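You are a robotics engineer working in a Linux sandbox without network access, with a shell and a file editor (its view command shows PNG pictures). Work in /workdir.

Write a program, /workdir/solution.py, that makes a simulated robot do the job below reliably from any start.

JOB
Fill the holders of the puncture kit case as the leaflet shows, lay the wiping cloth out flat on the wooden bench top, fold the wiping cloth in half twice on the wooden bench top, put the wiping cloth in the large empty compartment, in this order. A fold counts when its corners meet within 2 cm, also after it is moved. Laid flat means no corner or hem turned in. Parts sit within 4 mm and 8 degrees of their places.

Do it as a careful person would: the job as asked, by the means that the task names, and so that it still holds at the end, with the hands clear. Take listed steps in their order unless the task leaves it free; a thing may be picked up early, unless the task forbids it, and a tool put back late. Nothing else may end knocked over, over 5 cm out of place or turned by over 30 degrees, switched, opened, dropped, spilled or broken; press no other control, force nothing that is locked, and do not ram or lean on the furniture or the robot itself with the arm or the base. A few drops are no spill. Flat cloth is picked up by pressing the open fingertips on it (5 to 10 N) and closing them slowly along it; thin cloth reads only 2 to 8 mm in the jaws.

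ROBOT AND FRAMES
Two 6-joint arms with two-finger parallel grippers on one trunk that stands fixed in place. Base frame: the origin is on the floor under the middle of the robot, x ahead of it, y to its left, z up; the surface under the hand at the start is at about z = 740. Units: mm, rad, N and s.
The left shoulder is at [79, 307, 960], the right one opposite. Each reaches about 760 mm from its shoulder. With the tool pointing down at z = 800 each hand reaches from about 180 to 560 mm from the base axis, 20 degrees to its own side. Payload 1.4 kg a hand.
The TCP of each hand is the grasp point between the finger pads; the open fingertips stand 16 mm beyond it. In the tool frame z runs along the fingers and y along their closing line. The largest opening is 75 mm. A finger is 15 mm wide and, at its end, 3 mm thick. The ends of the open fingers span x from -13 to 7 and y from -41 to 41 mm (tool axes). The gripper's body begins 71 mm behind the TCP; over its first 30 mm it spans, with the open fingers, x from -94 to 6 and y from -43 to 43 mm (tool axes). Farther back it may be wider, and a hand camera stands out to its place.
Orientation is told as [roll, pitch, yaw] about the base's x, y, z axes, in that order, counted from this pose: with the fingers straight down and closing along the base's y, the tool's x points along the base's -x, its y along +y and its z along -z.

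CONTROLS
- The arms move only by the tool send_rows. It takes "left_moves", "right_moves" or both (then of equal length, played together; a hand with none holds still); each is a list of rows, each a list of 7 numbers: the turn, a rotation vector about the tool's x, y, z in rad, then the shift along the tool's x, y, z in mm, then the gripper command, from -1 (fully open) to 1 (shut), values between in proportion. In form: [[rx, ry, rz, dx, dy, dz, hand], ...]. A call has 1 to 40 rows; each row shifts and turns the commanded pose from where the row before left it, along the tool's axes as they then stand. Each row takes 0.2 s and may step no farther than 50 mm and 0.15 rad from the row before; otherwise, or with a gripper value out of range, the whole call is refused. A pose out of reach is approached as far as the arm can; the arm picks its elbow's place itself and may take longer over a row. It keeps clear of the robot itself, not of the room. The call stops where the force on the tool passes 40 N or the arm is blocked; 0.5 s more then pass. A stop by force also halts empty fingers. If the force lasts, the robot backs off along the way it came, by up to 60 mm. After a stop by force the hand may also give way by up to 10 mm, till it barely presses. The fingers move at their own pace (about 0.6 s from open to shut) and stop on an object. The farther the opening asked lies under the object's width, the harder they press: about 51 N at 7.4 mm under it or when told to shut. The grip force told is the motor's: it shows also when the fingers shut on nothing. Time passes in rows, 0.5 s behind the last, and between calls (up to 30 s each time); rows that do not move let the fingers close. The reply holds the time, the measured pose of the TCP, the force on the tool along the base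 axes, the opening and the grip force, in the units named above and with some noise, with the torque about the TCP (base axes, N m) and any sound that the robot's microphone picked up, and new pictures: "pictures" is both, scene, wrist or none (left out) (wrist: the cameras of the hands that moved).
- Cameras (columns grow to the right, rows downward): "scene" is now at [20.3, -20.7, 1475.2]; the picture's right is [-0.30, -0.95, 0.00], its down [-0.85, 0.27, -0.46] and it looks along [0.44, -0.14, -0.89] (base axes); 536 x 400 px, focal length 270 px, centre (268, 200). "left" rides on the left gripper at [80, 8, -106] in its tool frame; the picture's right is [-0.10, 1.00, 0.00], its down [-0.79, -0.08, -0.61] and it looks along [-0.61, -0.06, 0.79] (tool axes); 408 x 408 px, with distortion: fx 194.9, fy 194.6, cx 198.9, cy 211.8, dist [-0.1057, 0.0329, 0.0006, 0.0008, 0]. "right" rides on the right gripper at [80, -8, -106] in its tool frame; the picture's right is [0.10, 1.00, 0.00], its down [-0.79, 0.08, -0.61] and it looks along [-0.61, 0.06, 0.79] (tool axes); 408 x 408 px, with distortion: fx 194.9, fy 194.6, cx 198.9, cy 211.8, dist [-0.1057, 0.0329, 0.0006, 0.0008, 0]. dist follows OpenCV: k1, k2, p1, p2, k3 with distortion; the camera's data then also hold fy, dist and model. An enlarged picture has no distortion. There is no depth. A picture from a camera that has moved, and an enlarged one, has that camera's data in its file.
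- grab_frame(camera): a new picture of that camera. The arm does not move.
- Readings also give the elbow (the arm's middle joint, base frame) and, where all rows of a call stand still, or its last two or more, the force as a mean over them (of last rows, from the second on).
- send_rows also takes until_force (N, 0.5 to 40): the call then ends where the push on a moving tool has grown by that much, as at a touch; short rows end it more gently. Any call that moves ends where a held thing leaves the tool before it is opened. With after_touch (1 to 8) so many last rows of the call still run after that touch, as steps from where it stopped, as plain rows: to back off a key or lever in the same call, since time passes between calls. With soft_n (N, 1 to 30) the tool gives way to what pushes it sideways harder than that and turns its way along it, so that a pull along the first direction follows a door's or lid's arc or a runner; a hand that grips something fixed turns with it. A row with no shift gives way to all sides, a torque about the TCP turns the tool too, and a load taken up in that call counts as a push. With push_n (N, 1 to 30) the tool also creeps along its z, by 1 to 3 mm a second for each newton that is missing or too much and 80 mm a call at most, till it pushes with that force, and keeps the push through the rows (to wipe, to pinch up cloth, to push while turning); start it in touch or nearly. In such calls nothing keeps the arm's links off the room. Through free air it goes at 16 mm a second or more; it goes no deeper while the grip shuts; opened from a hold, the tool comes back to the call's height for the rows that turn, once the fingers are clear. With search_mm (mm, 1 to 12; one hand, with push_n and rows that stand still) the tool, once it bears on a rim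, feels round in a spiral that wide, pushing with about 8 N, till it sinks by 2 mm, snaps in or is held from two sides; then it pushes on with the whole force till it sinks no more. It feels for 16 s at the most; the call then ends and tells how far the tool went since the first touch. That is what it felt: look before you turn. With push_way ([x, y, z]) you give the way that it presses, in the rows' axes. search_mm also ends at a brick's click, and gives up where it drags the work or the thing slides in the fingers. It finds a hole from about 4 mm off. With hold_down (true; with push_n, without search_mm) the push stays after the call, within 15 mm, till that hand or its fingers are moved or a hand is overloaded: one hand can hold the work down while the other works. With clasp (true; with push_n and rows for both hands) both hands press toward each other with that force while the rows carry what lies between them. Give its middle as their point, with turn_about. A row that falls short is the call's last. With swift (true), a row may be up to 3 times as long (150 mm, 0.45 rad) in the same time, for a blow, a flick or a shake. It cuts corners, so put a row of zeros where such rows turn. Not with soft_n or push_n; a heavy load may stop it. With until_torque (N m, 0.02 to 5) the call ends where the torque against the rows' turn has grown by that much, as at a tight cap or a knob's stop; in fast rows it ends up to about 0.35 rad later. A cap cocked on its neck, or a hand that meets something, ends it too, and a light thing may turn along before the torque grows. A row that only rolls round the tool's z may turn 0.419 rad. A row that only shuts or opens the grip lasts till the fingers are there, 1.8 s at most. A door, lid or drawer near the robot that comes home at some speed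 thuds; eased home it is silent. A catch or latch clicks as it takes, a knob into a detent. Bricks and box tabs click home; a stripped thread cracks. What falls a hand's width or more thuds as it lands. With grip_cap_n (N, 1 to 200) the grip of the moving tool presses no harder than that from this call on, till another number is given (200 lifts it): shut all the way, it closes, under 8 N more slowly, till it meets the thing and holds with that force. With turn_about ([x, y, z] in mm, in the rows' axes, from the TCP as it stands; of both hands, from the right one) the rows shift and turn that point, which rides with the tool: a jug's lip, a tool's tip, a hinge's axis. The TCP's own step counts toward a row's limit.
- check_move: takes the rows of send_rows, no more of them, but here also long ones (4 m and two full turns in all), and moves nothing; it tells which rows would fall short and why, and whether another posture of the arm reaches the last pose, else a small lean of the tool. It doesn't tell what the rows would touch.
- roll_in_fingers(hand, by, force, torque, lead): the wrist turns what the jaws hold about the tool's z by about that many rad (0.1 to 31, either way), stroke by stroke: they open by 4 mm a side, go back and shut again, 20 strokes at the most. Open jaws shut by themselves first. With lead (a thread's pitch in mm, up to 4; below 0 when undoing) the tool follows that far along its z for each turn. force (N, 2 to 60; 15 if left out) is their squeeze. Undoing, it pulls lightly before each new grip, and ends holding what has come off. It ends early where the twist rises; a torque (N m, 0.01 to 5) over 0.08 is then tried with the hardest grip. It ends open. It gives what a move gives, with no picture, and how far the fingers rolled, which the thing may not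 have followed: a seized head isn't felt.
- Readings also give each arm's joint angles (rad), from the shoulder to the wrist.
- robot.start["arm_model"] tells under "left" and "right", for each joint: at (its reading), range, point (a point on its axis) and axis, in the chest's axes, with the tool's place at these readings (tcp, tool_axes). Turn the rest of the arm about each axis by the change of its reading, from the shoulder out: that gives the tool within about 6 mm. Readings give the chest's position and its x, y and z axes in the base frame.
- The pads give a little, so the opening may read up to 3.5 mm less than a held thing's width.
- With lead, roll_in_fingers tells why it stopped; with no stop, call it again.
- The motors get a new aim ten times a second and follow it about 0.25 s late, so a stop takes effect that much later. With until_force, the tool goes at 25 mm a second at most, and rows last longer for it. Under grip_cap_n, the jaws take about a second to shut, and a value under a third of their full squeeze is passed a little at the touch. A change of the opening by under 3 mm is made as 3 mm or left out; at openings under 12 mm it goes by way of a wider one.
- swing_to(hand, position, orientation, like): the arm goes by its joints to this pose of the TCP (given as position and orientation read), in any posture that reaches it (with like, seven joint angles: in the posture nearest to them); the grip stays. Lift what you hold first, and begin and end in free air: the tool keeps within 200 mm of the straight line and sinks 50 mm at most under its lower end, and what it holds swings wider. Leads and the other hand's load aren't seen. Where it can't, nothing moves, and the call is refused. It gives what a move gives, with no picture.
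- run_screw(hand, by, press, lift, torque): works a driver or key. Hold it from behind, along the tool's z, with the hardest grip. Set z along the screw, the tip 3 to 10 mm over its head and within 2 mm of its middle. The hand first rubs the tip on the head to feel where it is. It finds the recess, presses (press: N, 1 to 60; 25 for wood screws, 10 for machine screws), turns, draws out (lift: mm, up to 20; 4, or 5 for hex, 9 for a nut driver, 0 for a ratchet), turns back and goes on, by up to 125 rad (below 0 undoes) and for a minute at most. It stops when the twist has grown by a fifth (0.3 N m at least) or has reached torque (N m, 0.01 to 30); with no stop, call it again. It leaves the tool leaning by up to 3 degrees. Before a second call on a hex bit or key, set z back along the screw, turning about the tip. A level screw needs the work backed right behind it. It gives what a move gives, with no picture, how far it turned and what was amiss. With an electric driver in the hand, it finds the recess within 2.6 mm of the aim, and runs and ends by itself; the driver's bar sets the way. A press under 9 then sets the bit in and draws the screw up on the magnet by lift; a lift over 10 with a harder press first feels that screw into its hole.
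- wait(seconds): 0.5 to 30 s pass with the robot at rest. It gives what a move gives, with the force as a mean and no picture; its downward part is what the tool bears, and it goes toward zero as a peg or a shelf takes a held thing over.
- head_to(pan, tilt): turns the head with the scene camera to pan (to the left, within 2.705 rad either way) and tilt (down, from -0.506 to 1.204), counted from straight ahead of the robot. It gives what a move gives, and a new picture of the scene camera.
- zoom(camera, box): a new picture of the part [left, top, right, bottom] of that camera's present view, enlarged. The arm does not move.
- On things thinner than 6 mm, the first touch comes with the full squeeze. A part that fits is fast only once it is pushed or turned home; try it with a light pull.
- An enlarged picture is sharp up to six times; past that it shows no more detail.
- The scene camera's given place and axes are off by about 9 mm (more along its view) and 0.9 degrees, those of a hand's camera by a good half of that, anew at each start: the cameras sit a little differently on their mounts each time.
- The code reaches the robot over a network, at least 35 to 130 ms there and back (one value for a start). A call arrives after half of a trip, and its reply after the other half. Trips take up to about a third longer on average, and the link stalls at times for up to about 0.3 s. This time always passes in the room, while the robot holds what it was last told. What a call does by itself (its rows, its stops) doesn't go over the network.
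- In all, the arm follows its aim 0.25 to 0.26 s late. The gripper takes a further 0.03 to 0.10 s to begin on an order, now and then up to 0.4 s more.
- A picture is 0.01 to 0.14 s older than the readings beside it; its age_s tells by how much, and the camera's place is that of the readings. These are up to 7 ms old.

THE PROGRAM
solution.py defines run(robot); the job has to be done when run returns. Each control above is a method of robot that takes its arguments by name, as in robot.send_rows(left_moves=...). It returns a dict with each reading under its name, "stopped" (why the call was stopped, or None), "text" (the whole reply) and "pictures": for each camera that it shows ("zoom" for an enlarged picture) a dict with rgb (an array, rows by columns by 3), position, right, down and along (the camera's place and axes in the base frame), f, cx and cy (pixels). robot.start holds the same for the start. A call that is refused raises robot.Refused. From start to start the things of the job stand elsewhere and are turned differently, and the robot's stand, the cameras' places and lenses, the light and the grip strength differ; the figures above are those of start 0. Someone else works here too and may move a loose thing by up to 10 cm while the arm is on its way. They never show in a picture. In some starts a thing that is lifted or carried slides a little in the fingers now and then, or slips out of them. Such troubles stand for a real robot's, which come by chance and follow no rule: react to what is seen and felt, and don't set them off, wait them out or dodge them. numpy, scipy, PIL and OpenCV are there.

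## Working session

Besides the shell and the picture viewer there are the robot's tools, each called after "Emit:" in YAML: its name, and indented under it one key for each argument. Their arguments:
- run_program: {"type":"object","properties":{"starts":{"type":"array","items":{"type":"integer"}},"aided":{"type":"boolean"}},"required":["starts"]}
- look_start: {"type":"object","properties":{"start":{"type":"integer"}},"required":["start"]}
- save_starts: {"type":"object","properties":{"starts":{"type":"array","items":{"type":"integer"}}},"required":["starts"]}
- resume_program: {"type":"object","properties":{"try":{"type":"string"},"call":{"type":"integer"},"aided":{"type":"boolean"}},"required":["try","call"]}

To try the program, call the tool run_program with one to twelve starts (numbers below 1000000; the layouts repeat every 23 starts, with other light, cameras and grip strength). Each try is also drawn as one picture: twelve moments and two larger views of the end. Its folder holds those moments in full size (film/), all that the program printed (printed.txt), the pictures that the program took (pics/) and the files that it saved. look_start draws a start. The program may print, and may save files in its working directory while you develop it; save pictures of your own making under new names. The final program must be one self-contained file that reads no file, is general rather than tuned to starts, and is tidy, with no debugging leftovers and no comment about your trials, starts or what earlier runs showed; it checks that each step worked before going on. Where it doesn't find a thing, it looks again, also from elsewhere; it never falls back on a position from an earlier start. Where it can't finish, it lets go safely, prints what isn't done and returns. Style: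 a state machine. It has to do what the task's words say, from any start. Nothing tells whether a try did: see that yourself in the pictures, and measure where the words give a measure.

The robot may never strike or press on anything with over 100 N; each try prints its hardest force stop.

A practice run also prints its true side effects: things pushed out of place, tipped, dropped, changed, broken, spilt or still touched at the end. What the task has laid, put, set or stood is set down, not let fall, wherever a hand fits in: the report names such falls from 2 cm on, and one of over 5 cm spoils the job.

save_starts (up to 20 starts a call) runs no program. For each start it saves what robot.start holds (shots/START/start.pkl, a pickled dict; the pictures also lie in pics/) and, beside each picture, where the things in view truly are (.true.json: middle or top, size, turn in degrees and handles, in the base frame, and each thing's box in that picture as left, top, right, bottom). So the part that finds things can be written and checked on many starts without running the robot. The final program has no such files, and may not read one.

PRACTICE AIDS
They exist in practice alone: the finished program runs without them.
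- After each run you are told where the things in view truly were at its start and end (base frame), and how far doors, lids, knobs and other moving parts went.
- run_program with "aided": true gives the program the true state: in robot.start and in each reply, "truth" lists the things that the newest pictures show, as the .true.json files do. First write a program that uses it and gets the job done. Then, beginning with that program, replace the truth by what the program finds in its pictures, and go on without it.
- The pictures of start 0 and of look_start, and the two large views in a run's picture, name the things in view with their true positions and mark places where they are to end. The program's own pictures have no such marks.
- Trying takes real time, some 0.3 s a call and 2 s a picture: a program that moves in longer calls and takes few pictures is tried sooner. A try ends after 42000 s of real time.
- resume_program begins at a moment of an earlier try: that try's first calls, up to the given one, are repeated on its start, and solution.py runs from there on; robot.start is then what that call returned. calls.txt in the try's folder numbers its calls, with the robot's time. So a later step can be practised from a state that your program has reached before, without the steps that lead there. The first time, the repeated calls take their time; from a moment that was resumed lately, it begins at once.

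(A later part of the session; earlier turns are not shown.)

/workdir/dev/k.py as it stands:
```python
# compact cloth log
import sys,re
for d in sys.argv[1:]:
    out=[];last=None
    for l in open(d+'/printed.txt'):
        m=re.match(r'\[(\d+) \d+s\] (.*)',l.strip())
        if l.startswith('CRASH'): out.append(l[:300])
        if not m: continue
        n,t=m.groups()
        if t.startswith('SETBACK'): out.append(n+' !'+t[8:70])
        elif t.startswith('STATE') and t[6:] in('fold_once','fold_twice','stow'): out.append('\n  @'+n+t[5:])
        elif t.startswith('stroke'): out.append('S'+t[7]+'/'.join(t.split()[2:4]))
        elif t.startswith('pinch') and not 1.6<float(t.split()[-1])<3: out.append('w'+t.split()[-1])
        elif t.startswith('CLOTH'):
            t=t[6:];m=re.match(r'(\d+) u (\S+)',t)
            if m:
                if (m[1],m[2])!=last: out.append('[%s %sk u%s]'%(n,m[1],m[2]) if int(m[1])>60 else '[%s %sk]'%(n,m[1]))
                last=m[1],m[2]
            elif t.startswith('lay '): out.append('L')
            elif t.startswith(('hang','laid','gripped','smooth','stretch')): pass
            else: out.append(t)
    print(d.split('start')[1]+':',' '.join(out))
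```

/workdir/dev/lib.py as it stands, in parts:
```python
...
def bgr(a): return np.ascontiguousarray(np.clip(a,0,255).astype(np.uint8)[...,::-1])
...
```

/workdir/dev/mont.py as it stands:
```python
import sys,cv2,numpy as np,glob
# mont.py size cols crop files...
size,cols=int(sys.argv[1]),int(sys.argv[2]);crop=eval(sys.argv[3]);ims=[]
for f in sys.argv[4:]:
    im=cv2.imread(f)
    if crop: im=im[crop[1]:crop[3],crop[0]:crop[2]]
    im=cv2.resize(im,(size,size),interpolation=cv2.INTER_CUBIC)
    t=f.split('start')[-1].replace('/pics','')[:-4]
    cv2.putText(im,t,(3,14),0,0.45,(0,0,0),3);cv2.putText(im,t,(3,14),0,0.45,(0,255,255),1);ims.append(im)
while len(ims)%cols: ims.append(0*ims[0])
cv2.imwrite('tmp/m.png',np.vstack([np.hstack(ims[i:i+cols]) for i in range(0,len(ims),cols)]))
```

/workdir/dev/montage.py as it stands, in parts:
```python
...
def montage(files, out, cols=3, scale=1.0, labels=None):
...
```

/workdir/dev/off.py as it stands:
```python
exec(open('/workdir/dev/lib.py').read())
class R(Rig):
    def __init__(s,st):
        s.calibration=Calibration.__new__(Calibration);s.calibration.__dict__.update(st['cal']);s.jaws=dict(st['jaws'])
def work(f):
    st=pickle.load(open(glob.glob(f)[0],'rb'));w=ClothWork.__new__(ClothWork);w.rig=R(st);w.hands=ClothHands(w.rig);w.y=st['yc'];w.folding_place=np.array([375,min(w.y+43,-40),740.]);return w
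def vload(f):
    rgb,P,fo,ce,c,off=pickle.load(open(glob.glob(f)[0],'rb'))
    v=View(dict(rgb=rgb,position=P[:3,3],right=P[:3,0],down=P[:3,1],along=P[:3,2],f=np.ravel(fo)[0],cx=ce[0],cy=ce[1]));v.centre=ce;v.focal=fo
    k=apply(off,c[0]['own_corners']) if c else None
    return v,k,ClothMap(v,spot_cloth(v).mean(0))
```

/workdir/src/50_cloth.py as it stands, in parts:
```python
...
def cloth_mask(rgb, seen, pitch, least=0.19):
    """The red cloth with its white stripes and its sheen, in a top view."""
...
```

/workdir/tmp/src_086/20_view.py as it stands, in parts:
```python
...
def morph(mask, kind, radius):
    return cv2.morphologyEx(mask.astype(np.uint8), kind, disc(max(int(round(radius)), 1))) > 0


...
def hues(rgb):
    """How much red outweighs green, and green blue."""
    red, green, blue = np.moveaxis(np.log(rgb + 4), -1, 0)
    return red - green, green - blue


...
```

Emit:
run_program:
  starts: [24,26,27,32,35,36,37,38,40,41,43,44]
  aided: true

```text
start 24: the program ran to its end; ended at 187 s after 177 calls; force stops 0; side effects: none; picture: runs/091_start24/film.png
truly, at the start (base frame, mm): puncture kit case middle [389.0, -122.0, 751.0], turned 118.0 degrees; tyre lever middle [337.0, 268.0, 755.0], turned -74.0 degrees; tyre lever middle [330.0, 153.0, 755.0], turned -90.0 degrees; gas cartridge middle [330.0, 197.0, 760.0], turned -90.0 degrees; gas cartridge middle [330.0, 107.0, 760.0], turned -90.0 degrees; patch tin middle [200.0, 114.0, 760.0], turned -90.0 degrees; spoke key middle [200.0, 184.0, 757.0], turned -90.0 degrees; glue bottle middle [225.0, 242.0, 775.0], turned -52.0 degrees; wiping cloth middle [610.0, 237.0, 761.0], its own corners [[646.0, 266.0, 741.0], [678.0, 196.0, 741.0], [530.0, 184.0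, 741.0], [574.0, 355.0, 741.0]], 32% lying open; wooden bench top top [540.0, -250.0, 740.0], turned -90.0 degrees; large empty compartment top [304.0, -167.0, 744.0], turned 118.0 degrees; puncture parts board middle [270.0, 175.0, 746.0], turned -90.0 degrees
truly, at the end (base frame, mm): puncture kit case middle [389.0, -122.0, 751.0], turned 118.0 degrees; tyre lever middle [337.0, 268.0, 755.0], turned -74.0 degrees; tyre lever middle [330.0, 153.0, 755.0], turned -90.0 degrees; gas cartridge middle [330.0, 197.0, 760.0], turned -90.0 degrees; gas cartridge middle [330.0, 107.0, 760.0], turned -90.0 degrees; patch tin middle [200.0, 114.0, 760.0], turned -90.0 degrees; spoke key middle [200.0, 184.0, 757.0], turned -90.0 degrees; glue bottle middle [225.0, 242.0, 775.0], turned -52.0 degrees; wiping cloth middle [610.0, 237.0, 761.0], its own corners [[646.0, 266.0, 741.0], [678.0, 196.0, 741.0], [530.0, 184.0, 741.0], [574.0, 355.0, 741.0]], 32% lying open; wooden bench top top [540.0, -250.0, 740.0], turned -90.0 degrees; large empty compartment top [304.0, -167.0, 744.0], turned 118.0 degrees; puncture parts board middle [270.0, 175.0, 746.0], turned -90.0 degrees; puncture kit leaflet middle [844.0, -132.0, 873.0], turned -88.0 degrees

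start 26: the program ran to its end; ended at 275 s after 197 calls; force stops 0; side effects: none; picture: runs/091_start26/film.png
truly, at the start (base frame, mm): puncture kit case middle [405.0, 43.0, 751.0], turned -99.0 degrees; tyre lever middle [410.0, 389.0, 755.0], turned -95.0 degrees; tyre lever middle [403.0, 299.0, 755.0], turned -95.0 degrees; gas cartridge middle [254.0, 332.0, 760.0], turned -10.0 degrees; gas cartridge middle [399.0, 253.0, 760.0], turned -95.0 degrees; patch tin middle [306.0, 260.0, 760.0], turned -108.0 degrees; spoke key middle [314.0, 348.0, 757.0], turned -84.0 degrees; glue bottle middle [325.0, 407.0, 775.0], turned 8.0 degrees; wiping cloth middle [566.0, 362.0, 757.0], its own corners [[594.0, 386.0, 741.0], [639.0, 339.0, 741.0], [472.0, 297.0, 741.0], [508.0, 484.0, 741.0]], 31% lying open; wooden bench top top [590.0, -100.0, 740.0], turned -90.0 degrees; large empty compartment top [500.0, 28.0, 744.0], turned -99.0 degrees; puncture parts board middle [345.0, 326.0, 746.0], turned -95.0 degrees
truly, at the end (base frame, mm): puncture kit case middle [400.0, -393.0, 751.0], turned -99.0 degrees; tyre lever middle [410.0, 389.0, 755.0], turned -95.0 degrees; tyre lever middle [403.0, 299.0, 755.0], turned -95.0 degrees; gas cartridge middle [254.0, 332.0, 760.0], turned -10.0 degrees; gas cartridge middle [399.0, 253.0, 760.0], turned -95.0 degrees; patch tin middle [306.0, 260.0, 760.0], turned -108.0 degrees; spoke key middle [314.0, 348.0, 757.0], turned -84.0 degrees; glue bottle middle [325.0, 407.0, 775.0], turned 8.0 degrees; wiping cloth middle [510.0, -402.0, 748.0], its own corners [[468.0, -313.0, 747.0], [470.0, -322.0, 749.0], [478.0, -326.0, 753.0], [472.0, -314.0, 745.0]], 27% lying open; wooden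 bench top top [590.0, -100.0, 740.0], turned -90.0 degrees; large empty compartment top [495.0, -408.0, 744.0], turned -99.0 degrees; puncture parts board middle [345.0, 326.0, 746.0], turned -95.0 degrees

start 27: the program ran to its end; ended at 273 s after 199 calls; force stops 0; side effects: none; picture: runs/091_start27/film.png
truly, at the start (base frame, mm): puncture kit case middle [402.0, 99.0, 751.0], turned -89.0 degrees; tyre lever middle [377.0, 389.0, 755.0], turned -91.0 degrees; tyre lever middle [375.0, 299.0, 755.0], turned -91.0 degrees; gas cartridge middle [295.0, 396.0, 760.0], turned 173.0 degrees; gas cartridge middle [374.0, 252.0, 760.0], turned -91.0 degrees; patch tin middle [244.0, 263.0, 760.0], turned -91.0 degrees; spoke key middle [245.0, 333.0, 757.0], turned -91.0 degrees; glue bottle middle [247.0, 392.0, 775.0], turned -91.0 degrees; wiping cloth middle [573.0, 433.0, 753.0], its own corners [[617.0, 457.0, 744.0], [635.0, 392.0, 741.0], [452.0, 383.0, 741.0], [500.0, 545.0, 722.0]], 32% lying open; wooden bench top top [590.0, -100.0, 740.0], turned -90.0 degrees; large empty compartment top [498.0, 101.0, 744.0], turned -89.0 degrees; puncture parts board middle [315.0, 322.0, 746.0], turned -91.0 degrees
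truly, at the end (base frame, mm): puncture kit case middle [402.0, -371.0, 751.0], turned -88.0 degrees; tyre lever middle [377.0, 389.0, 755.0], turned -91.0 degrees; tyre lever middle [375.0, 299.0, 755.0], turned -91.0 degrees; gas cartridge middle [295.0, 396.0, 760.0], turned 173.0 degrees; gas cartridge middle [374.0, 252.0, 760.0], turned -91.0 degrees; patch tin middle [244.0, 263.0, 760.0], turned -91.0 degrees; spoke key middle [245.0, 333.0, 757.0], turned -91.0 degrees; wiping cloth middle [517.0, -356.0, 749.0], its own corners [[465.0, -274.0, 751.0], [467.0, -287.0, 756.0], [471.0, -286.0, 756.0], [468.0, -273.0, 751.0]], 27% lying open; wooden bench top top [590.0, -100.0, 740.0], turned -90.0 degrees; large empty compartment top [498.0, -368.0, 744.0], turned -88.0 degrees; puncture parts board middle [315.0, 322.0, 746.0], turned -91.0 degrees

start 32: the program ran to its end; ended at 268 s after 202 calls; force stops 0; side effects: none; picture: runs/091_start32/film.png
truly, at the start (base frame, mm): puncture kit case middle [404.0, -262.0, 751.0], turned -75.0 degrees; tyre lever middle [338.0, 110.0, 755.0], turned -113.0 degrees; tyre lever middle [380.0, 3.0, 755.0], turned -90.0 degrees; gas cartridge middle [520.0, 53.0, 751.0], turned -37.0 degrees; gas cartridge middle [355.0, -43.0, 760.0], turned 90.0 degrees; patch tin middle [266.0, -28.0, 760.0], turned -91.0 degrees; spoke key middle [451.0, -41.0, 755.0], turned -16.0 degrees; glue bottle middle [237.0, 167.0, 753.0], turned 0.0 degrees; wiping cloth middle [643.0, 116.0, 757.0], its own corners [[665.0, 154.0, 741.0], [726.0, 106.0, 741.0], [583.0, 24.0, 742.0], [556.0, 221.0, 741.0]], 31% lying open; large empty compartment top [497.0, -237.0, 744.0], turned -75.0 degrees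; torch middle [438.0, 594.0, 970.0], turned 1.0 degrees; puncture parts board middle [320.0, 25.0, 746.0], turned -90.0 degrees
truly, at the end (base frame, mm): puncture kit case middle [421.0, -662.0, 751.0], turned -73.0 degrees; tyre lever middle [338.0, 110.0, 755.0], turned -113.0 degrees; tyre lever middle [380.0, 3.0, 755.0], turned -90.0 degrees; gas cartridge middle [473.0, 87.0, 751.0], turned -36.0 degrees; gas cartridge middle [355.0, -43.0, 760.0], turned 90.0 degrees; patch tin middle [266.0, -28.0, 760.0], turned -91.0 degrees; spoke key middle [451.0, -41.0, 755.0], turned -16.0 degrees; glue bottle middle [237.0, 167.0, 753.0], turned 0.0 degrees; wiping cloth middle [542.0, -608.0, 751.0], its own corners [[490.0, -539.0, 764.0], [488.0, -541.0, 764.0], [494.0, -538.0, 766.0], [495.0, -538.0, 760.0]], 25% lying open; wooden bench top top [590.0, -400.0, 740.0], turned -90.0 degrees; large empty compartment top [512.0, -633.0, 744.0], turned -73.0 degrees

start 35: the program ran to its end; ended at 358 s after 265 calls; force stops 0; side effects: none; picture: runs/091_start35/film.png
truly, at the start (base frame, mm): puncture kit case middle [449.0, -153.0, 751.0], turned -73.0 degrees; tyre lever middle [380.0, 193.0, 755.0], turned -90.0 degrees; tyre lever middle [380.0, 103.0, 755.0], turned -90.0 degrees; gas cartridge middle [380.0, 147.0, 760.0], turned -90.0 degrees; gas cartridge middle [380.0, 57.0, 760.0], turned -90.0 degrees; patch tin middle [250.0, 64.0, 760.0], turned -90.0 degrees; spoke key middle [250.0, 134.0, 757.0], turned -90.0 degrees; glue bottle middle [257.0, 246.0, 753.0], turned 180.0 degrees; wiping cloth middle [610.0, 206.0, 755.0], its own corners [[632.0, 230.0, 741.0], [674.0, 159.0, 741.0], [527.0, 148.0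, 743.0], [554.0, 328.0, 741.0]], 30% lying open; wooden bench top top [590.0, -300.0, 740.0], turned -90.0 degrees; large empty compartment top [541.0, -125.0, 744.0], turned -73.0 degrees; puncture parts board middle [320.0, 125.0, 746.0], turned -90.0 degrees
truly, at the end (base frame, mm): puncture kit case middle [414.0, -562.0, 751.0], turned -66.0 degrees; tyre lever middle [380.0, 193.0, 755.0], turned -90.0 degrees; tyre lever middle [380.0, 103.0, 755.0], turned -90.0 degrees; gas cartridge middle [380.0, 147.0, 760.0], turned -90.0 degrees; gas cartridge middle [380.0, 57.0, 760.0], turned -90.0 degrees; patch tin middle [250.0, 64.0, 760.0], turned -90.0 degrees; spoke key middle [250.0, 134.0, 757.0], turned -90.0 degrees; glue bottle middle [257.0, 246.0, 753.0], turned 180.0 degrees; wiping cloth middle [521.0, -497.0, 750.0], its own corners [[460.0, -437.0, 764.0], [466.0, -445.0, 765.0], [469.0, -437.0, 770.0], [462.0, -436.0, 761.0]], 24% lying open; wooden bench top top [590.0, -300.0, 740.0], turned -90.0 degrees; large empty compartment top [502.0, -523.0, 744.0], turned -66.0 degrees; puncture parts board middle [320.0, 125.0, 746.0], turned -90.0 degrees

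start 36: the program ran to its end; ended at 306 s after 219 calls; force stops 0; side effects: none; picture: runs/091_start36/film.png
truly, at the start (base frame, mm): puncture kit case middle [459.0, -105.0, 751.0], turned -79.0 degrees; tyre lever middle [478.0, 270.0, 755.0], turned 139.0 degrees; tyre lever middle [447.0, 151.0, 755.0], turned -80.0 degrees; gas cartridge middle [439.0, 194.0, 760.0], turned -80.0 degrees; gas cartridge middle [454.0, 105.0, 760.0], turned -80.0 degrees; patch tin middle [352.0, 98.0, 760.0], turned -52.0 degrees; spoke key middle [321.0, 170.0, 757.0], turned -160.0 degrees; glue bottle middle [317.0, 236.0, 775.0], turned -124.0 degrees; wiping cloth middle [710.0, 244.0, 755.0], its own corners [[736.0, 271.0, 747.0], [775.0, 217.0, 741.0], [625.0, 151.0, 741.0], [617.0, 343.0, 741.0]], 32% lying open; wooden bench top top [640.0, -250.0, 740.0], turned -90.0 degrees; large empty compartment top [553.0, -87.0, 744.0], turned -79.0 degrees; puncture parts board middle [384.0, 162.0, 746.0], turned -80.0 degrees
truly, at the end (base frame, mm): puncture kit case middle [405.0, -523.0, 751.0], turned -79.0 degrees; tyre lever middle [478.0, 270.0, 755.0], turned 139.0 degrees; tyre lever middle [447.0, 151.0, 755.0], turned -80.0 degrees; gas cartridge middle [439.0, 194.0, 760.0], turned -80.0 degrees; gas cartridge middle [454.0, 105.0, 760.0], turned -80.0 degrees; patch tin middle [352.0, 98.0, 760.0], turned -52.0 degrees; spoke key middle [321.0, 170.0, 757.0], turned -160.0 degrees; glue bottle middle [317.0, 236.0, 775.0], turned -124.0 degrees; wiping cloth middle [510.0, -487.0, 748.0], its own corners [[452.0, -416.0, 761.0], [456.0, -420.0, 765.0], [465.0, -417.0, 759.0], [458.0, -415.0, 757.0]], 26% lying open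; wooden bench top top [640.0, -250.0, 740.0], turned -90.0 degrees; large empty compartment top [499.0, -505.0, 744.0], turned -79.0 degrees; puncture parts board middle [384.0, 162.0, 746.0], turned -80.0 degrees

start 37: the program ran to its end; ended at 150 s after 143 calls; force stops 0; side effects: none; picture: runs/091_start37/film.png
truly, at the start (base frame, mm): puncture kit case middle [474.0, -106.0, 751.0], turned -79.0 degrees; tyre lever middle [464.0, 243.0, 755.0], turned -94.0 degrees; tyre lever middle [458.0, 154.0, 755.0], turned -94.0 degrees; gas cartridge middle [427.0, 200.0, 760.0], turned 79.0 degrees; gas cartridge middle [455.0, 108.0, 760.0], turned -94.0 degrees; patch tin middle [362.0, 126.0, 760.0], turned 83.0 degrees; spoke key middle [330.0, 193.0, 757.0], turned -94.0 degrees; glue bottle middle [318.0, 270.0, 775.0], turned 12.0 degrees; wiping cloth middle [653.0, 198.0, 759.0], its own corners [[687.0, 237.0, 744.0], [715.0, 177.0, 741.0], [569.0, 144.0, 741.0], [565.0, 292.0, 741.0]], 27% lying open; large empty compartment top [568.0, -87.0, 744.0], turned -79.0 degrees; torch middle [489.0, 744.0, 970.0], turned 1.0 degrees; puncture parts board middle [399.0, 179.0, 746.0], turned -94.0 degrees
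truly, at the end (base frame, mm): puncture kit case middle [474.0, -106.0, 751.0], turned -79.0 degrees; tyre lever middle [458.0, 154.0, 755.0], turned -94.0 degrees; gas cartridge middle [427.0, 200.0, 760.0], turned 79.0 degrees; gas cartridge middle [455.0, 108.0, 760.0], turned -94.0 degrees; patch tin middle [362.0, 126.0, 760.0], turned 83.0 degrees; spoke key middle [330.0, 193.0, 757.0], turned -94.0 degrees; wiping cloth middle [653.0, 198.0, 759.0], its own corners [[687.0, 237.0, 744.0], [715.0, 177.0, 741.0], [569.0, 144.0, 741.0], [565.0, 292.0, 741.0]], 27% lying open; wooden bench top top [640.0, -250.0, 740.0], turned -90.0 degrees; large empty compartment top [568.0, -87.0, 744.0], turned -79.0 degrees; puncture parts board middle [399.0, 179.0, 746.0], turned -94.0 degrees

start 38: the program ran to its end; ended at 311 s after 244 calls; force stops 0; side effects: none; picture: runs/091_start38/film.png
truly, at the start (base frame, mm): puncture kit case middle [509.0, -108.0, 751.0], turned -105.0 degrees; tyre lever middle [374.0, 264.0, 755.0], turned 142.0 degrees; tyre lever middle [443.0, 142.0, 755.0], turned -92.0 degrees; gas cartridge middle [387.0, 181.0, 760.0], turned -98.0 degrees; gas cartridge middle [442.0, 96.0, 760.0], turned -92.0 degrees; patch tin middle [312.0, 108.0, 760.0], turned -92.0 degrees; spoke key middle [303.0, 165.0, 757.0], turned 83.0 degrees; glue bottle middle [297.0, 261.0, 775.0], turned 48.0 degrees; wiping cloth middle [696.0, 203.0, 757.0], its own corners [[736.0, 236.0, 745.0], [761.0, 156.0, 741.0], [597.0, 145.0, 743.0], [656.0, 317.0, 742.0]], 29% lying open; wooden bench top top [640.0, -250.0, 740.0], turned -90.0 degrees; large empty compartment top [602.0, -132.0, 744.0], turned -105.0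 degrees; puncture parts board middle [384.0, 166.0, 746.0], turned -92.0 degrees
truly, at the end (base frame, mm): puncture kit case middle [394.0, -517.0, 751.0], turned -104.0 degrees; tyre lever middle [374.0, 264.0, 755.0], turned 142.0 degrees; tyre lever middle [443.0, 142.0, 755.0], turned -92.0 degrees; gas cartridge middle [387.0, 181.0, 760.0], turned -98.0 degrees; gas cartridge middle [442.0, 96.0, 760.0], turned -92.0 degrees; patch tin middle [312.0, 108.0, 760.0], turned -92.0 degrees; spoke key middle [303.0, 165.0, 757.0], turned 83.0 degrees; glue bottle middle [297.0, 261.0, 775.0], turned 48.0 degrees; wiping cloth middle [505.0, -540.0, 748.0], its own corners [[467.0, -454.0, 747.0], [470.0, -461.0, 757.0], [477.0, -456.0, 754.0], [467.0, -454.0, 745.0]], 26% lying open; wooden bench top top [640.0, -250.0, 740.0], turned -90.0 degrees; large empty compartment top [487.0, -541.0, 744.0], turned -104.0 degrees; puncture parts board middle [384.0, 166.0, 746.0], turned -92.0 degrees

start 40: the program ran to its end; ended at 395 s after 303 calls; force stops 0; side effects: none; picture: runs/091_start40/film.png
truly, at the start (base frame, mm): puncture kit case middle [409.0, -114.0, 751.0], turned -92.0 degrees; tyre lever middle [371.0, 211.0, 755.0], turned -60.0 degrees; tyre lever middle [351.0, 94.0, 755.0], turned -91.0 degrees; gas cartridge middle [352.0, 138.0, 760.0], turned -91.0 degrees; gas cartridge middle [350.0, 48.0, 760.0], turned -91.0 degrees; patch tin middle [220.0, 57.0, 760.0], turned -91.0 degrees; spoke key middle [221.0, 127.0, 757.0], turned -91.0 degrees; glue bottle middle [232.0, 195.0, 775.0], turned 37.0 degrees; wiping cloth middle [613.0, 208.0, 762.0], its own corners [[634.0, 223.0, 741.0], [677.0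, 130.0, 741.0], [525.0, 161.0, 745.0], [582.0, 321.0, 742.0]], 27% lying open; wooden bench top top [540.0, -300.0, 740.0], turned -90.0 degrees; large empty compartment top [505.0, -118.0, 744.0], turned -92.0 degrees; puncture parts board middle [291.0, 117.0, 746.0], turned -91.0 degrees
truly, at the end (base frame, mm): puncture kit case middle [398.0, -534.0, 751.0], turned -92.0 degrees; tyre lever middle [371.0, 211.0, 755.0], turned -60.0 degrees; tyre lever middle [351.0, 94.0, 755.0], turned -91.0 degrees; gas cartridge middle [352.0, 138.0, 760.0], turned -91.0 degrees; gas cartridge middle [350.0, 48.0, 760.0], turned -91.0 degrees; patch tin middle [220.0, 57.0, 760.0], turned -91.0 degrees; spoke key middle [221.0, 127.0, 757.0], turned -91.0 degrees; glue bottle middle [232.0, 195.0, 775.0], turned 37.0 degrees; wiping cloth middle [511.0, -522.0, 748.0], its own corners [[459.0, -442.0, 746.0], [456.0, -449.0, 747.0], [464.0, -448.0, 752.0], [462.0, -441.0, 745.0]], 26% lying open; wooden bench top top [540.0, -300.0, 740.0], turned -90.0 degrees; large empty compartment top [494.0, -537.0, 744.0], turned -92.0 degrees; puncture parts board middle [291.0, 117.0, 746.0], turned -91.0 degrees

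start 41: the program ran to its end; ended at 376 s after 289 calls; force stops 0; side effects: none; picture: runs/091_start41/film.png
truly, at the start (base frame, mm): puncture kit case middle [446.0, -235.0, 751.0], turned 96.0 degrees; tyre lever middle [417.0, 121.0, 751.0], turned -80.0 degrees; tyre lever middle [401.0, -4.0, 755.0], turned -90.0 degrees; gas cartridge middle [401.0, 40.0, 760.0], turned -90.0 degrees; gas cartridge middle [416.0, -50.0, 760.0], turned -89.0 degrees; patch tin middle [280.0, -66.0, 760.0], turned 153.0 degrees; spoke key middle [314.0, 18.0, 757.0], turned -87.0 degrees; glue bottle middle [291.0, 154.0, 753.0], turned 1.0 degrees; wiping cloth middle [609.0, 126.0, 755.0], its own corners [[681.0, 136.0, 741.0], [662.0, 65.0, 741.0], [499.0, 109.0, 743.0], [626.0, 236.0, 727.0]], 30% lying open; large empty compartment top [350.0, -246.0, 744.0], turned 96.0 degrees; torch middle [439.0, 594.0, 970.0], turned 1.0 degrees; puncture parts board middle [341.0, 18.0, 746.0], turned -90.0 degrees
truly, at the end (base frame, mm): puncture kit case middle [413.0, -648.0, 751.0], turned 98.0 degrees; tyre lever middle [417.0, 121.0, 751.0], turned -80.0 degrees; tyre lever middle [401.0, -4.0, 755.0], turned -90.0 degrees; gas cartridge middle [401.0, 40.0, 760.0], turned -90.0 degrees; gas cartridge middle [416.0, -50.0, 760.0], turned -89.0 degrees; patch tin middle [280.0, -66.0, 760.0], turned 153.0 degrees; spoke key middle [314.0, 18.0, 757.0], turned -87.0 degrees; glue bottle middle [291.0, 154.0, 753.0], turned 1.0 degrees; wiping cloth middle [318.0, -652.0, 748.0], its own corners [[378.0, -578.0, 748.0], [369.0, -580.0, 756.0], [374.0, -586.0, 753.0], [378.0, -579.0, 745.0]], 26% lying open; wooden bench top top [590.0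, -400.0, 740.0], turned -90.0 degrees

start 43: the program ran to its end; ended at 344 s after 241 calls; force stops 0; side effects: none; picture: runs/091_start43/film.png
truly, at the start (base frame, mm): puncture kit case middle [338.0, -192.0, 751.0], turned -77.0 degrees; tyre lever middle [321.0, 177.0, 754.0], turned 158.0 degrees; tyre lever middle [251.0, 43.0, 755.0], turned -3.0 degrees; gas cartridge middle [320.0, 98.0, 760.0], turned -88.0 degrees; gas cartridge middle [358.0, 24.0, 760.0], turned 68.0 degrees; patch tin middle [193.0, 10.0, 760.0], turned -88.0 degrees; spoke key middle [245.0, 138.0, 757.0], turned -81.0 degrees; glue bottle middle [196.0, 158.0, 775.0], turned 34.0 degrees; wiping cloth middle [505.0, 158.0, 756.0], its own corners [[556.0, 178.0, 741.0], [587.0, 119.0, 741.0], [395.0, 121.0, 742.0], [466.0, 283.0, 741.0]], 30% lying open; wooden bench top top [540.0, -350.0, 740.0], turned -90.0 degrees; large empty compartment top [431.0, -170.0, 744.0], turned -77.0 degrees; puncture parts board middle [260.0, 74.0, 746.0], turned -88.0 degrees
truly, at the end (base frame, mm): puncture kit case middle [403.0, -611.0, 751.0], turned -76.0 degrees; tyre lever middle [321.0, 177.0, 754.0], turned 158.0 degrees; tyre lever middle [251.0, 43.0, 755.0], turned -3.0 degrees; gas cartridge middle [320.0, 98.0, 760.0], turned -88.0 degrees; gas cartridge middle [358.0, 24.0, 760.0], turned 68.0 degrees; patch tin middle [193.0, 10.0, 760.0], turned -88.0 degrees; spoke key middle [245.0, 138.0, 757.0], turned -81.0 degrees; glue bottle middle [196.0, 158.0, 775.0], turned 34.0 degrees; wiping cloth middle [521.0, -566.0, 750.0], its own corners [[467.0, -497.0, 766.0], [474.0, -498.0, 761.0], [477.0, -496.0, 762.0], [470.0, -495.0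, 762.0]], 25% lying open; wooden bench top top [540.0, -350.0, 740.0], turned -90.0 degrees; large empty compartment top [496.0, -588.0, 744.0], turned -76.0 degrees

start 44: the program ran to its end; ended at 271 s after 192 calls; force stops 0; side effects: none; picture: runs/091_start44/film.png
truly, at the start (base frame, mm): puncture kit case middle [356.0, -215.0, 751.0], turned -87.0 degrees; tyre lever middle [309.0, 179.0, 754.0], turned 17.0 degrees; tyre lever middle [309.0, 54.0, 755.0], turned -95.0 degrees; gas cartridge middle [313.0, 97.0, 760.0], turned -95.0 degrees; gas cartridge middle [338.0, 3.0, 760.0], turned -101.0 degrees; patch tin middle [177.0, 26.0, 760.0], turned -95.0 degrees; spoke key middle [198.0, 103.0, 757.0], turned 41.0 degrees; glue bottle middle [225.0, 152.0, 775.0], turned -173.0 degrees; wiping cloth middle [576.0, 206.0, 759.0], its own corners [[622.0, 229.0, 741.0], [639.0, 157.0, 741.0], [488.0, 156.0, 744.0], [541.0, 276.0, 692.0]], 26% lying open; wooden bench top top [540.0, -350.0, 740.0], turned -90.0 degrees; large empty compartment top [452.0, -210.0, 744.0], turned -87.0 degrees; puncture parts board middle [251.0, 80.0, 746.0], turned -95.0 degrees
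truly, at the end (base frame, mm): puncture kit case middle [413.0, -580.0, 751.0], turned -87.0 degrees; tyre lever middle [309.0, 179.0, 754.0], turned 17.0 degrees; tyre lever middle [309.0, 54.0, 755.0], turned -95.0 degrees; gas cartridge middle [313.0, 97.0, 760.0], turned -95.0 degrees; gas cartridge middle [338.0, 3.0, 760.0], turned -101.0 degrees; patch tin middle [177.0, 26.0, 760.0], turned -95.0 degrees; spoke key middle [198.0, 103.0, 757.0], turned 41.0 degrees; glue bottle middle [225.0, 152.0, 775.0], turned -173.0 degrees; wiping cloth middle [530.0, -566.0, 749.0], its own corners [[471.0, -493.0, 747.0], [478.0, -497.0, 756.0], [482.0, -493.0, 755.0], [481.0, -487.0, 745.0]], 26% lying open; wooden bench top top [540.0, -350.0, 740.0], turned -90.0 degrees; large empty compartment top [509.0, -575.0, 744.0], turned -87.0 degrees
```

```bash
cd /workdir; cp -r src tmp/src_091; python3 dev/k.py runs/091* | grep -v "^24\|^37" | cut -c1-400; for s in 24 37; do grep -m2 SETBACK runs/091_start$s/printed.txt | cut -c1-250; done; grep -B22 -m1 SETBACK runs/091_start37/printed.txt | grep -v "~" | cut -c1-150
```

```text
26: [57 23k] Sl9/9 [71 45k] Sr6/6 [89 57k] Sb2/2 [110 74k u0.9] 
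  @110 fold_once l(0 -1 -2) r(-1 1 -4) 
  @145 fold_twice [149 38k] pairs -3 -7 -8|-1 -6 -4 r(0 0 -2) down gap 8 2 4 3|-3 -1 5|-1 -1 6|1 -2 1 
  @170 stow [174 19k] gap 8 2 4 3|-3 -1 5|-1 -1 6|1 -2 1 r(0 1 -3) w4.3 [196 20k] gap 17 -4 6 7|-2 -3 9|6 -7 13|0 5 5
27: [59 24k] Sl9/9 [76 50k] Sr6/6 [91 63k u6.0] Sb2/2 [112 75k u0.7] 
  @112 fold_once l(1 -2 -3) r(-1 -2 -5) 
  @148 fold_twice [152 38k] pairs -1 -8 -2|0 -1 -4 r(1 -1 -2) down gap 9 -3 3 3|1 -2 7|4 0 9|-1 0 1 
  @173 stow [177 19k] gap 9 -3 3 3|1 -2 7|3 -1 9|-2 0 1 r(0 1 -3) w3.6 [198 20k] gap 14 -3 6 11|-1 -7 16|3 -6 16|0 7 11
32: [59 23k] Sr9/9 [77 58k] Sr6/6 [93 60k] Sb2/2 [115 73k u0.9] 
  @115 fold_once l(-1 0 -4) r(1 -2 -3) 
  @152 fold_twice [156 38k] pairs 1 -4 -5|-2 -6 -4 r(0 0 -1) down gap 10 0 1 3|-1 1 5|1 2 9|-1 -5 1 
  @177 stow [181 19k] gap 10 0 1 3|-1 1 5|1 2 9|-1 -5 1 r(1 0 -1) w8.2 [201 10k] gap 8 -2 0 24|-4 -2 24|2 1 26|3 1 20
35: [65 23k] Sl6/9 [79 44k] Sr9/9 [95 49k] Sr6/6 [109 58k] Sb2/2 [129 71k u2.0] 133 !the cloth is not where it was seen Sb2/2 [161 74k u1.4] Sr2/2 [176 75k u1.3] 
  @176 fold_once [179 75k u1.4] l(-1 2 -5) r(1 -1 -4) 
  @214 fold_twice [218 38k] pairs 5 -7 -2|-1 -1 -4 r(0 -1 -1) down gap 16 0 2 3|-4 -3 12|3 1 17|0 0 1 
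  @239 stow [243 19k] gap 16 0 2 3|-4 -2 12|3 1 17|0 0 1 r(2 1 -1) w7.6 [264 18k] gap 11 -4 2 24|2 -6 25|5 2 30|-2 3 21
36: [57 26k] Sl6/9 [72 55k] Sr9/9 [86 63k u4.8] Sr6/6 [100 67k u3.8] Sb2/2 [122 74k u0.7] 
  @122 fold_once 129 !the cloth is not where it was seen 
  @134 fold_once l(0 -2 -3) r(0 -3 -5) 
  @169 fold_twice [173 38k] pairs -1 -10 -2|-3 -5 -3 r(-1 -1 -3) down gap 13 1 1 3|-1 -1 7|1 4 11|-1 -4 1 
  @194 stow [198 19k] gap 12 1 2 3|-2 -1 7|2 3 10|-1 -5 1 r(-1 0 -2) w8.1 [218 19k] gap 13 -6 1 21|-2 -3 25|7 0 19|0 2 17
38: [57 25k] Sl6/9 [72 50k] Sr9/9 [86 50k] Sr6/6 [101 58k] Sb2/2 [121 69k u3.2] Sb2/2 [142 75k u1.5] Sr2/2 [156 75k u1.4] 
  @156 fold_once [159 75k u1.5] l(-1 0 -3) r(3 -2 -3) 
  @193 fold_twice [197 38k] pairs 3 -8 -2|-2 1 -4 r(0 0 -1) down gap 15 -2 -2 2|2 0 10|3 4 13|-3 -3 1 
  @218 stow [222 19k] gap 16 -3 -1 2|2 0 10|4 3 14|-4 -2 1 r(3 0 0) w7.5 [243 18k] gap 14 -3 2 7|0 -5 17|7 0 14|-3 2 5
40: [57 23k] Sl6/9 [75 47k] Sr9/9 [89 48k] Sr6/6 [105 59k] Sb2/2 [125 72k u2.7] Sb2/2 [145 73k u2.7] Sr2/2 [159 73k u2.9] Sr2/2 [172 74k u1.8] Sr2/2 [186 73k u1.9] L l(0 0 -2) r(1 -1 -3) [218 74k u0.8] 
  @218 fold_once l(-2 -1 -3) r(0 -3 -4) 
  @253 fold_twice [257 38k] pairs 10 -7 -12|-2 -1 -5 r(-1 -1 -3) down gap 11 1 0 2|-2 -1 4|1 6 7|1 -4 1 
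  @278 stow [282 19k] gap 10 1 0 2|-3 -1 4|2 4 7|0 -4 1 r(0 0 -2) w8.6 [302 17k] gap 10 -1 3 6|-4 -4 7|4 -3 12|2 4 5
41: [57 22k] Sr9/9 [72 39k] Sr6/6 [91 51k] Sb2/2 [111 66k u3.3] Sb2/2 [131 67k u3.3] Sb2/2 [155 67k u3.2] Sr2/2 [169 68k u3.2] Sb2/2 Sr2/2 [204 75k u0.6] 
  @204 fold_once l(-1 0 -2) r(-2 0 -1) 
  @239 fold_twice [243 38k] pairs 0 -4 -2|0 -2 -4 r(0 0 0) down gap 9 1 1 3|-4 1 9|2 0 10|1 -1 1 
  @264 stow [268 19k] gap 10 1 1 3|-4 1 10|3 -1 11|1 -1 1 r(0 -1 0) w7.8 [288 6k] gap 14 3 3 8|-6 1 16|-1 -5 13|3 2 5
43: [57 22k] Sr9/9 [72 44k] Sr6/6 [86 56k] Sb2/2 [107 72k u1.6] Sb2/2 [130 74k u0.7] 
  @130 fold_once 138 !the cloth is not where it was seen 
  @143 fold_once 150 !the cloth is not where it was seen 
  @155 fold_once l(-2 1 -5) r(0 -1 -4) 
  @190 fold_twice [194 38k] pairs 1 -6 -2|-1 -5 -3 r(0 -1 -3) down gap 10 -1 6 3|-2 -4 5|3 -3 7|-1 1 1 
  @216 stow [220 20k] gap 11 -2 6 3|-1 -4 5|4 -3 7|-1 1 1 r(0 0 -2) w3.5 [240 15k] gap 10 -5 -1 26|2 -1 21|5 1 22|-2 1 22
44: [57 20k] Sr9/9 [71 59k] Sr6/6 [85 61k u6.4] Sb2/2 [105 74k u0.9] 
  @105 fold_once [108 74k u1.0] l(0 -1 -5) r(-2 -1 -5) 
  @141 fold_twice [145 38k] pairs -3 -15 -1|9 -9 -4 r(-1 0 -2) down gap 14 -5 4 3|-2 -1 10|2 2 14|4 -5 1 
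  @166 stow [170 19k] gap 14 -5 5 3|-2 -1 10|3 1 14|4 -5 1 r(0 0 -3) w8.5 [191 14k] gap 15 -7 0 7|0 -4 16|4 -1 15|3 5 5
[37 43s] SETBACK a move was stopped: right hand out of reach, approached as far as the arm can: row 1 (row 1: joint 4 at its end (1 is at the shoulder); short by 7.0 mm and 0.035 rad)
[47 54s] SETBACK a move was stopped: right hand out of reach, approached as far as the arm can: row 1 (row 1: joint 4 at its end (1 is at the shoulder); short by 4.0 mm and 0.017 rad)
[22 21s] SETBACK a move was stopped: left hand out of reach, approached as far as the arm can: row 1 (row 1: joint 4 at its end (1 is at the shoulder); short by 4.0 mm and 0.017 rad)
[32 32s] SETBACK a move was stopped: left hand out of reach, approached as far as the arm can: row 1 (row 1: joint 4 at its end (1 is at the shoulder); short by 12.0 mm and 0.035 rad)
[8 5s] find_case [1.0, 0.125] 1.0
[9 5s] sight scene 1.0 2.82 [-0.05 -0.41  0.02  4.33 -0.68 -1.28]
[9 5s] STATE calibrate
[11 9s] sight left 0.99 3.96 [ 5.28  1.62 -1.25 -3.57 32.86 -5.22]
[13 11s] sight left 0.99 5.2 [-0.22  0.27  0.29 -3.7  -2.85  3.59]
[15 13s] sight left 1.0 16.3 [ 0.6   0.18 -0.44  6.24 -0.69 -2.01]
[17 16s] sight left 0.98 2.93 [ 0.37 -0.24 -0.48 -2.15 -1.4   0.5 ]
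[18 18s] NOTE send_rows {'left hand out of reach, approached as far as the arm can': 'row 5 (row 5: joint 4 at its end (1 is at the shoulder); short b
[19 18s] NOTE send_rows {'left hand out of reach, approached as far as the arm can': 'row 1 (row 1: joint 4 at its end (1 is at the shoulder); short b
[20 19s] NOTE send_rows {'left hand out of reach, approached as far as the arm can': 'row 1 (row 1: joint 4 at its end (1 is at the shoulder); short b
[21 20s] NOTE send_rows {'left hand out of reach, approached as far as the arm can': 'row 1 (row 1: joint 4 at its end (1 is at the shoulder); short b
[22 21s] NOTE send_rows {'left hand out of reach, approached as far as the arm can': 'row 1 (row 1: joint 4 at its end (1 is at the shoulder); short b
[22 21s] SETBACK a move was stopped: left hand out of reach, approached as far as the arm can: row 1 (row 1: joint 4 at its end (1 is at the shoulder)
```

```bash
cd /workdir && F=""; for s in 26 27 32 35 36 38 40 41 43 44; do F="$F $(ls runs/091_start$s/*_top.jpg | tail -1)"; done; python3 dev/mont.py 260 5 None $F
```

```text
(no output)
```

View /workdir/tmp/m.png

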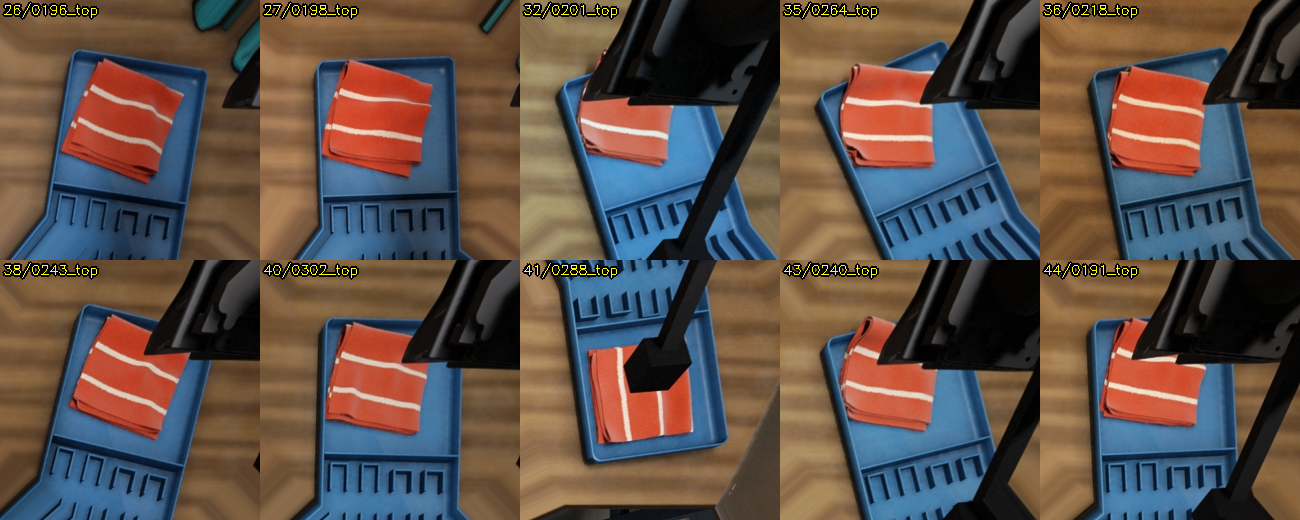

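```bash
cd /workdir && for s in 35 36 43; do grep -h -B1 "SETBACK the cloth is not" runs/091_start$s/printed.txt | grep shift_in; done; ls runs/091_start43/pics | sed -n '100,112p'; sed -n '136,139p' runs/091_start43/calls.txt | cut -c1-100; grep -h shift_in runs/09[01]*/printed.txt | awk '{print int($NF*2)/2}' | sort -n | uniq -c | tr '\n' ';'
```

```text
[133 185s] shift_in [-2.8   1.7  -0.24  0.82] 4.88
[129 183s] shift_in [-0.4   1.49 -0.19 -2.88] 12.72
[138 195s] shift_in [-0.5   4.94  0.25 -3.93] 19.26
[150 213s] shift_in [-2.95  4.    0.22 -2.07] 28.16
114_zoom.png
115_zoom.json
115_zoom.png
117_zoom.json
117_zoom.png
118_zoom.json
118_zoom.png
123_scene.json
123_scene.png
124_scene.json
124_scene.png
125_zoom.json
125_zoom.png
136 193.8 s send_rows
137 194.8 s send_rows
138 194.8 s grab_frame
139 198.5 s send_rows
     83 0;    118 0.5;     21 1;      7 1.5;     10 2;      1 4.5;      1 12.5;      1 19;      1 28;
```

```bash
cd /workdir && cat > tmp/cm.py <<'E'
exec(open('/workdir/dev/off.py').read())
ims=[];L=[];ms=[]
for p in sys.argv[1:]:
    f=glob.glob(p)[0];rgb=cv2.imread(f)[...,::-1].astype(np.float32);m=cloth_mask(cv2.GaussianBlur(rgb,(0,0),.8),np.ones(rgb.shape[:2],bool),1.0)
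    o=bgr(rgb).copy();o[m^morph(m,cv2.MORPH_ERODE,1)]=(0,255,0);ims.append(o);L.append(f.split('start')[1][:-4])
montage(ims,'/workdir/tmp/m.png',4,1,L)
E
python3 tmp/cm.py 'runs/091_start35/pics/133_*png' 'runs/091_start36/pics/129_*png' 'runs/091_start43/pics/138_*png' 'runs/091_start43/pics/150_*png'
```

```text
Traceback (most recent call last):
  File "/workdir/tmp/cm.py", line 4, in <module>
    f=glob.glob(p)[0];rgb=cv2.imread(f)[...,::-1].astype(np.float32);m=cloth_mask(cv2.GaussianBlur(rgb,(0,0),.8),np.ones(rgb.shape[:2],bool),1.0)
      ~~~~~~~~~~~~^^^
IndexError: list index out of range
```

View /workdir/tmp/m.png

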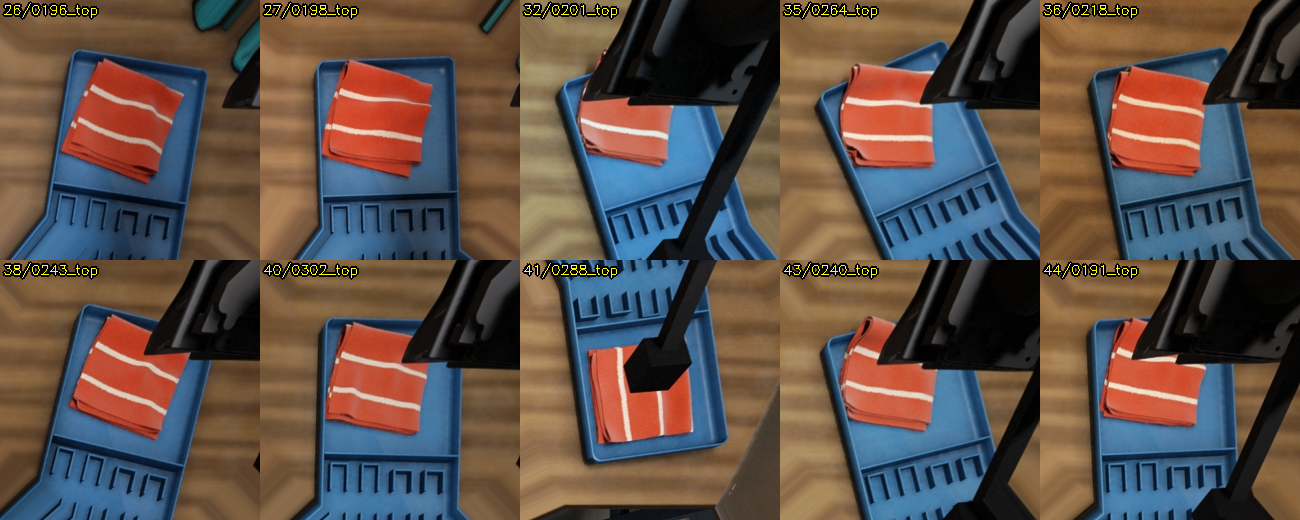

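```bash
cd /workdir && ls runs/091_start35/pics/13*png runs/091_start36/pics/1[23]*png runs/091_start43/pics/1[345]*png | grep -E "left|right" | sed 's/runs.091_//' | tr '\n' ' '; sed -n '130,142p' runs/091_start43/calls.txt | tr '\n' ';'
```

```text
start35/pics/131_left.png start35/pics/132_right.png start36/pics/123_left.png start36/pics/124_right.png start43/pics/130_left.png start43/pics/131_right.png start43/pics/159_left.png 130 184.6 s zoom;131 185.7 s head_to;132 185.8 s grab_frame;133 186.0 s zoom;134 189.9 s send_rows;135 190.8 s send_rows;136 193.8 s send_rows;137 194.8 s send_rows;138 194.8 s grab_frame;139 198.5 s send_rows;140 202.2 s send_rows;141 203.2 s head_to;142 203.3 s grab_frame;
```

```bash
cd /workdir && cat > dev/pic.py <<'E'
# pic.py rundir call... : the picture file that a call gave
import sys,glob
d=sys.argv[1];P=sorted((f for f in glob.glob(d+'/pics/*.png') if '/000_' not in f),key=lambda f:int(f.split('/')[-1].split('_')[0]))
C=[int(l.split()[0]) for l in open(d+'/calls.txt') if l.split()[-1] in('zoom','grab_frame','head_to')]
print(*[P[C.index(int(n))] for n in sys.argv[2:]])
E
python3 tmp/cm.py $(python3 dev/pic.py runs/091_start35 133) $(python3 dev/pic.py runs/091_start36 129) $(python3 dev/pic.py runs/091_start43 138 150)
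```

```text
(no output)
```

View /workdir/tmp/m.png

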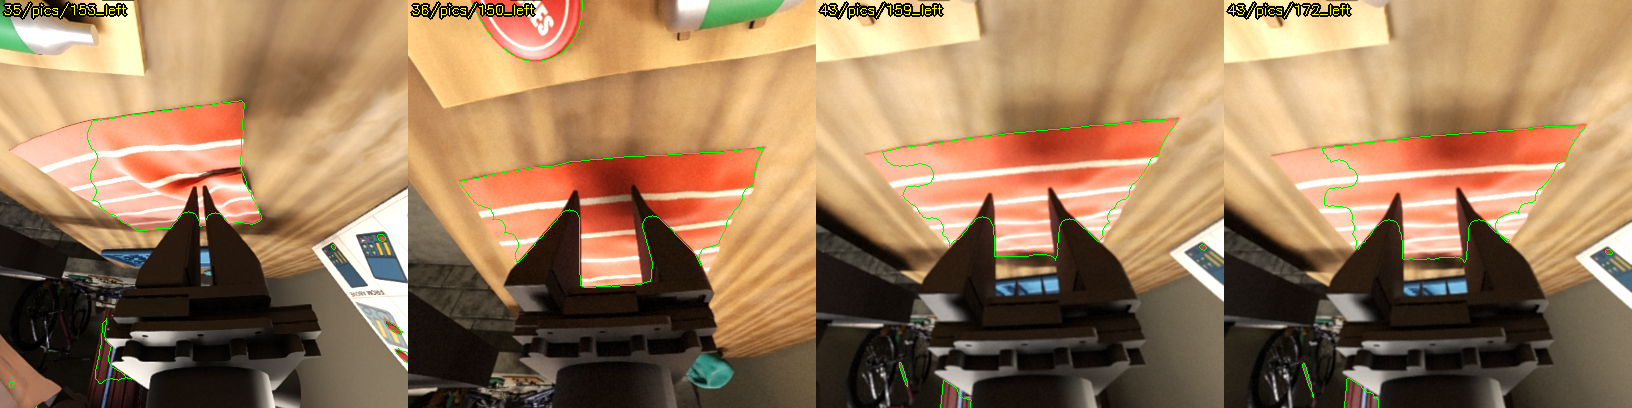

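```bash
cd /workdir && cat > tmp/cm2.py <<'E'
exec(open('/workdir/dev/off.py').read())
def new_mask(rgb, seen, pitch, least=0.19):
    redness, warmth = hues(rgb)
    red = morph((redness > least + 0.8 * np.maximum(warmth, 0.1)) & seen, cv2.MORPH_OPEN, 1)
    if not red.any():
        return red
    red &= rgb[..., 0] > 0.3 * np.median(rgb[red, 0])
    sheen = (redness > 0.08 + 1.1 * np.abs(warmth)) & (rgb[..., 0] > 0.8 * np.median(rgb[red, 0]))
    glare = (redness > 0.06 + 0.9 * np.abs(warmth)) & (rgb[..., 0] > 240)
    red |= seen & (sheen & morph(red, cv2.MORPH_DILATE, 16 / pitch) | morph(glare, cv2.MORPH_OPEN, 2))
    return ndimage.binary_fill_holes(morph(red, cv2.MORPH_CLOSE, 9 / pitch))
R=[]
for f in glob.glob('runs/09[01]*/pics/*_left.png')+glob.glob('runs/09[01]*/pics/*_right.png'):
    rgb=cv2.imread(f)[...,::-1].astype(np.float32);a=(cv2.GaussianBlur(rgb,(0,0),.8),np.ones(rgb.shape[:2],bool),1.0)
    m,n=cloth_mask(*a),new_mask(*a);R.append(((m^n).sum(),f,rgb,m,n))
R.sort(key=lambda r:-r[0]);print(len(R),[r[0] for r in R[:60:3]]);ims=[];L=[];seen=Counter()
for d,f,rgb,m,n in R:
    s=f.split('start')[1][:2];seen[s]+=1
    if seen[s]>1 or len(ims)==10: continue
    o=bgr(rgb).copy();o[m^morph(m,cv2.MORPH_ERODE,1)]=(255,0,0);o[n^morph(n,cv2.MORPH_ERODE,1)]=(0,255,0);ims.append(cv2.resize(o,(300,300),interpolation=cv2.INTER_AREA));L.append(f.split('start')[1][:-4])
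montage(ims,'/workdir/tmp/m.png',5,1,L)
E
python3 tmp/cm2.py
```

```text
904 [7718, 5675, 3698, 3387, 2451, 2142, 1708, 1662, 1317, 1095, 979, 776, 679, 505, 464, 437, 413, 389, 331, 309]
```

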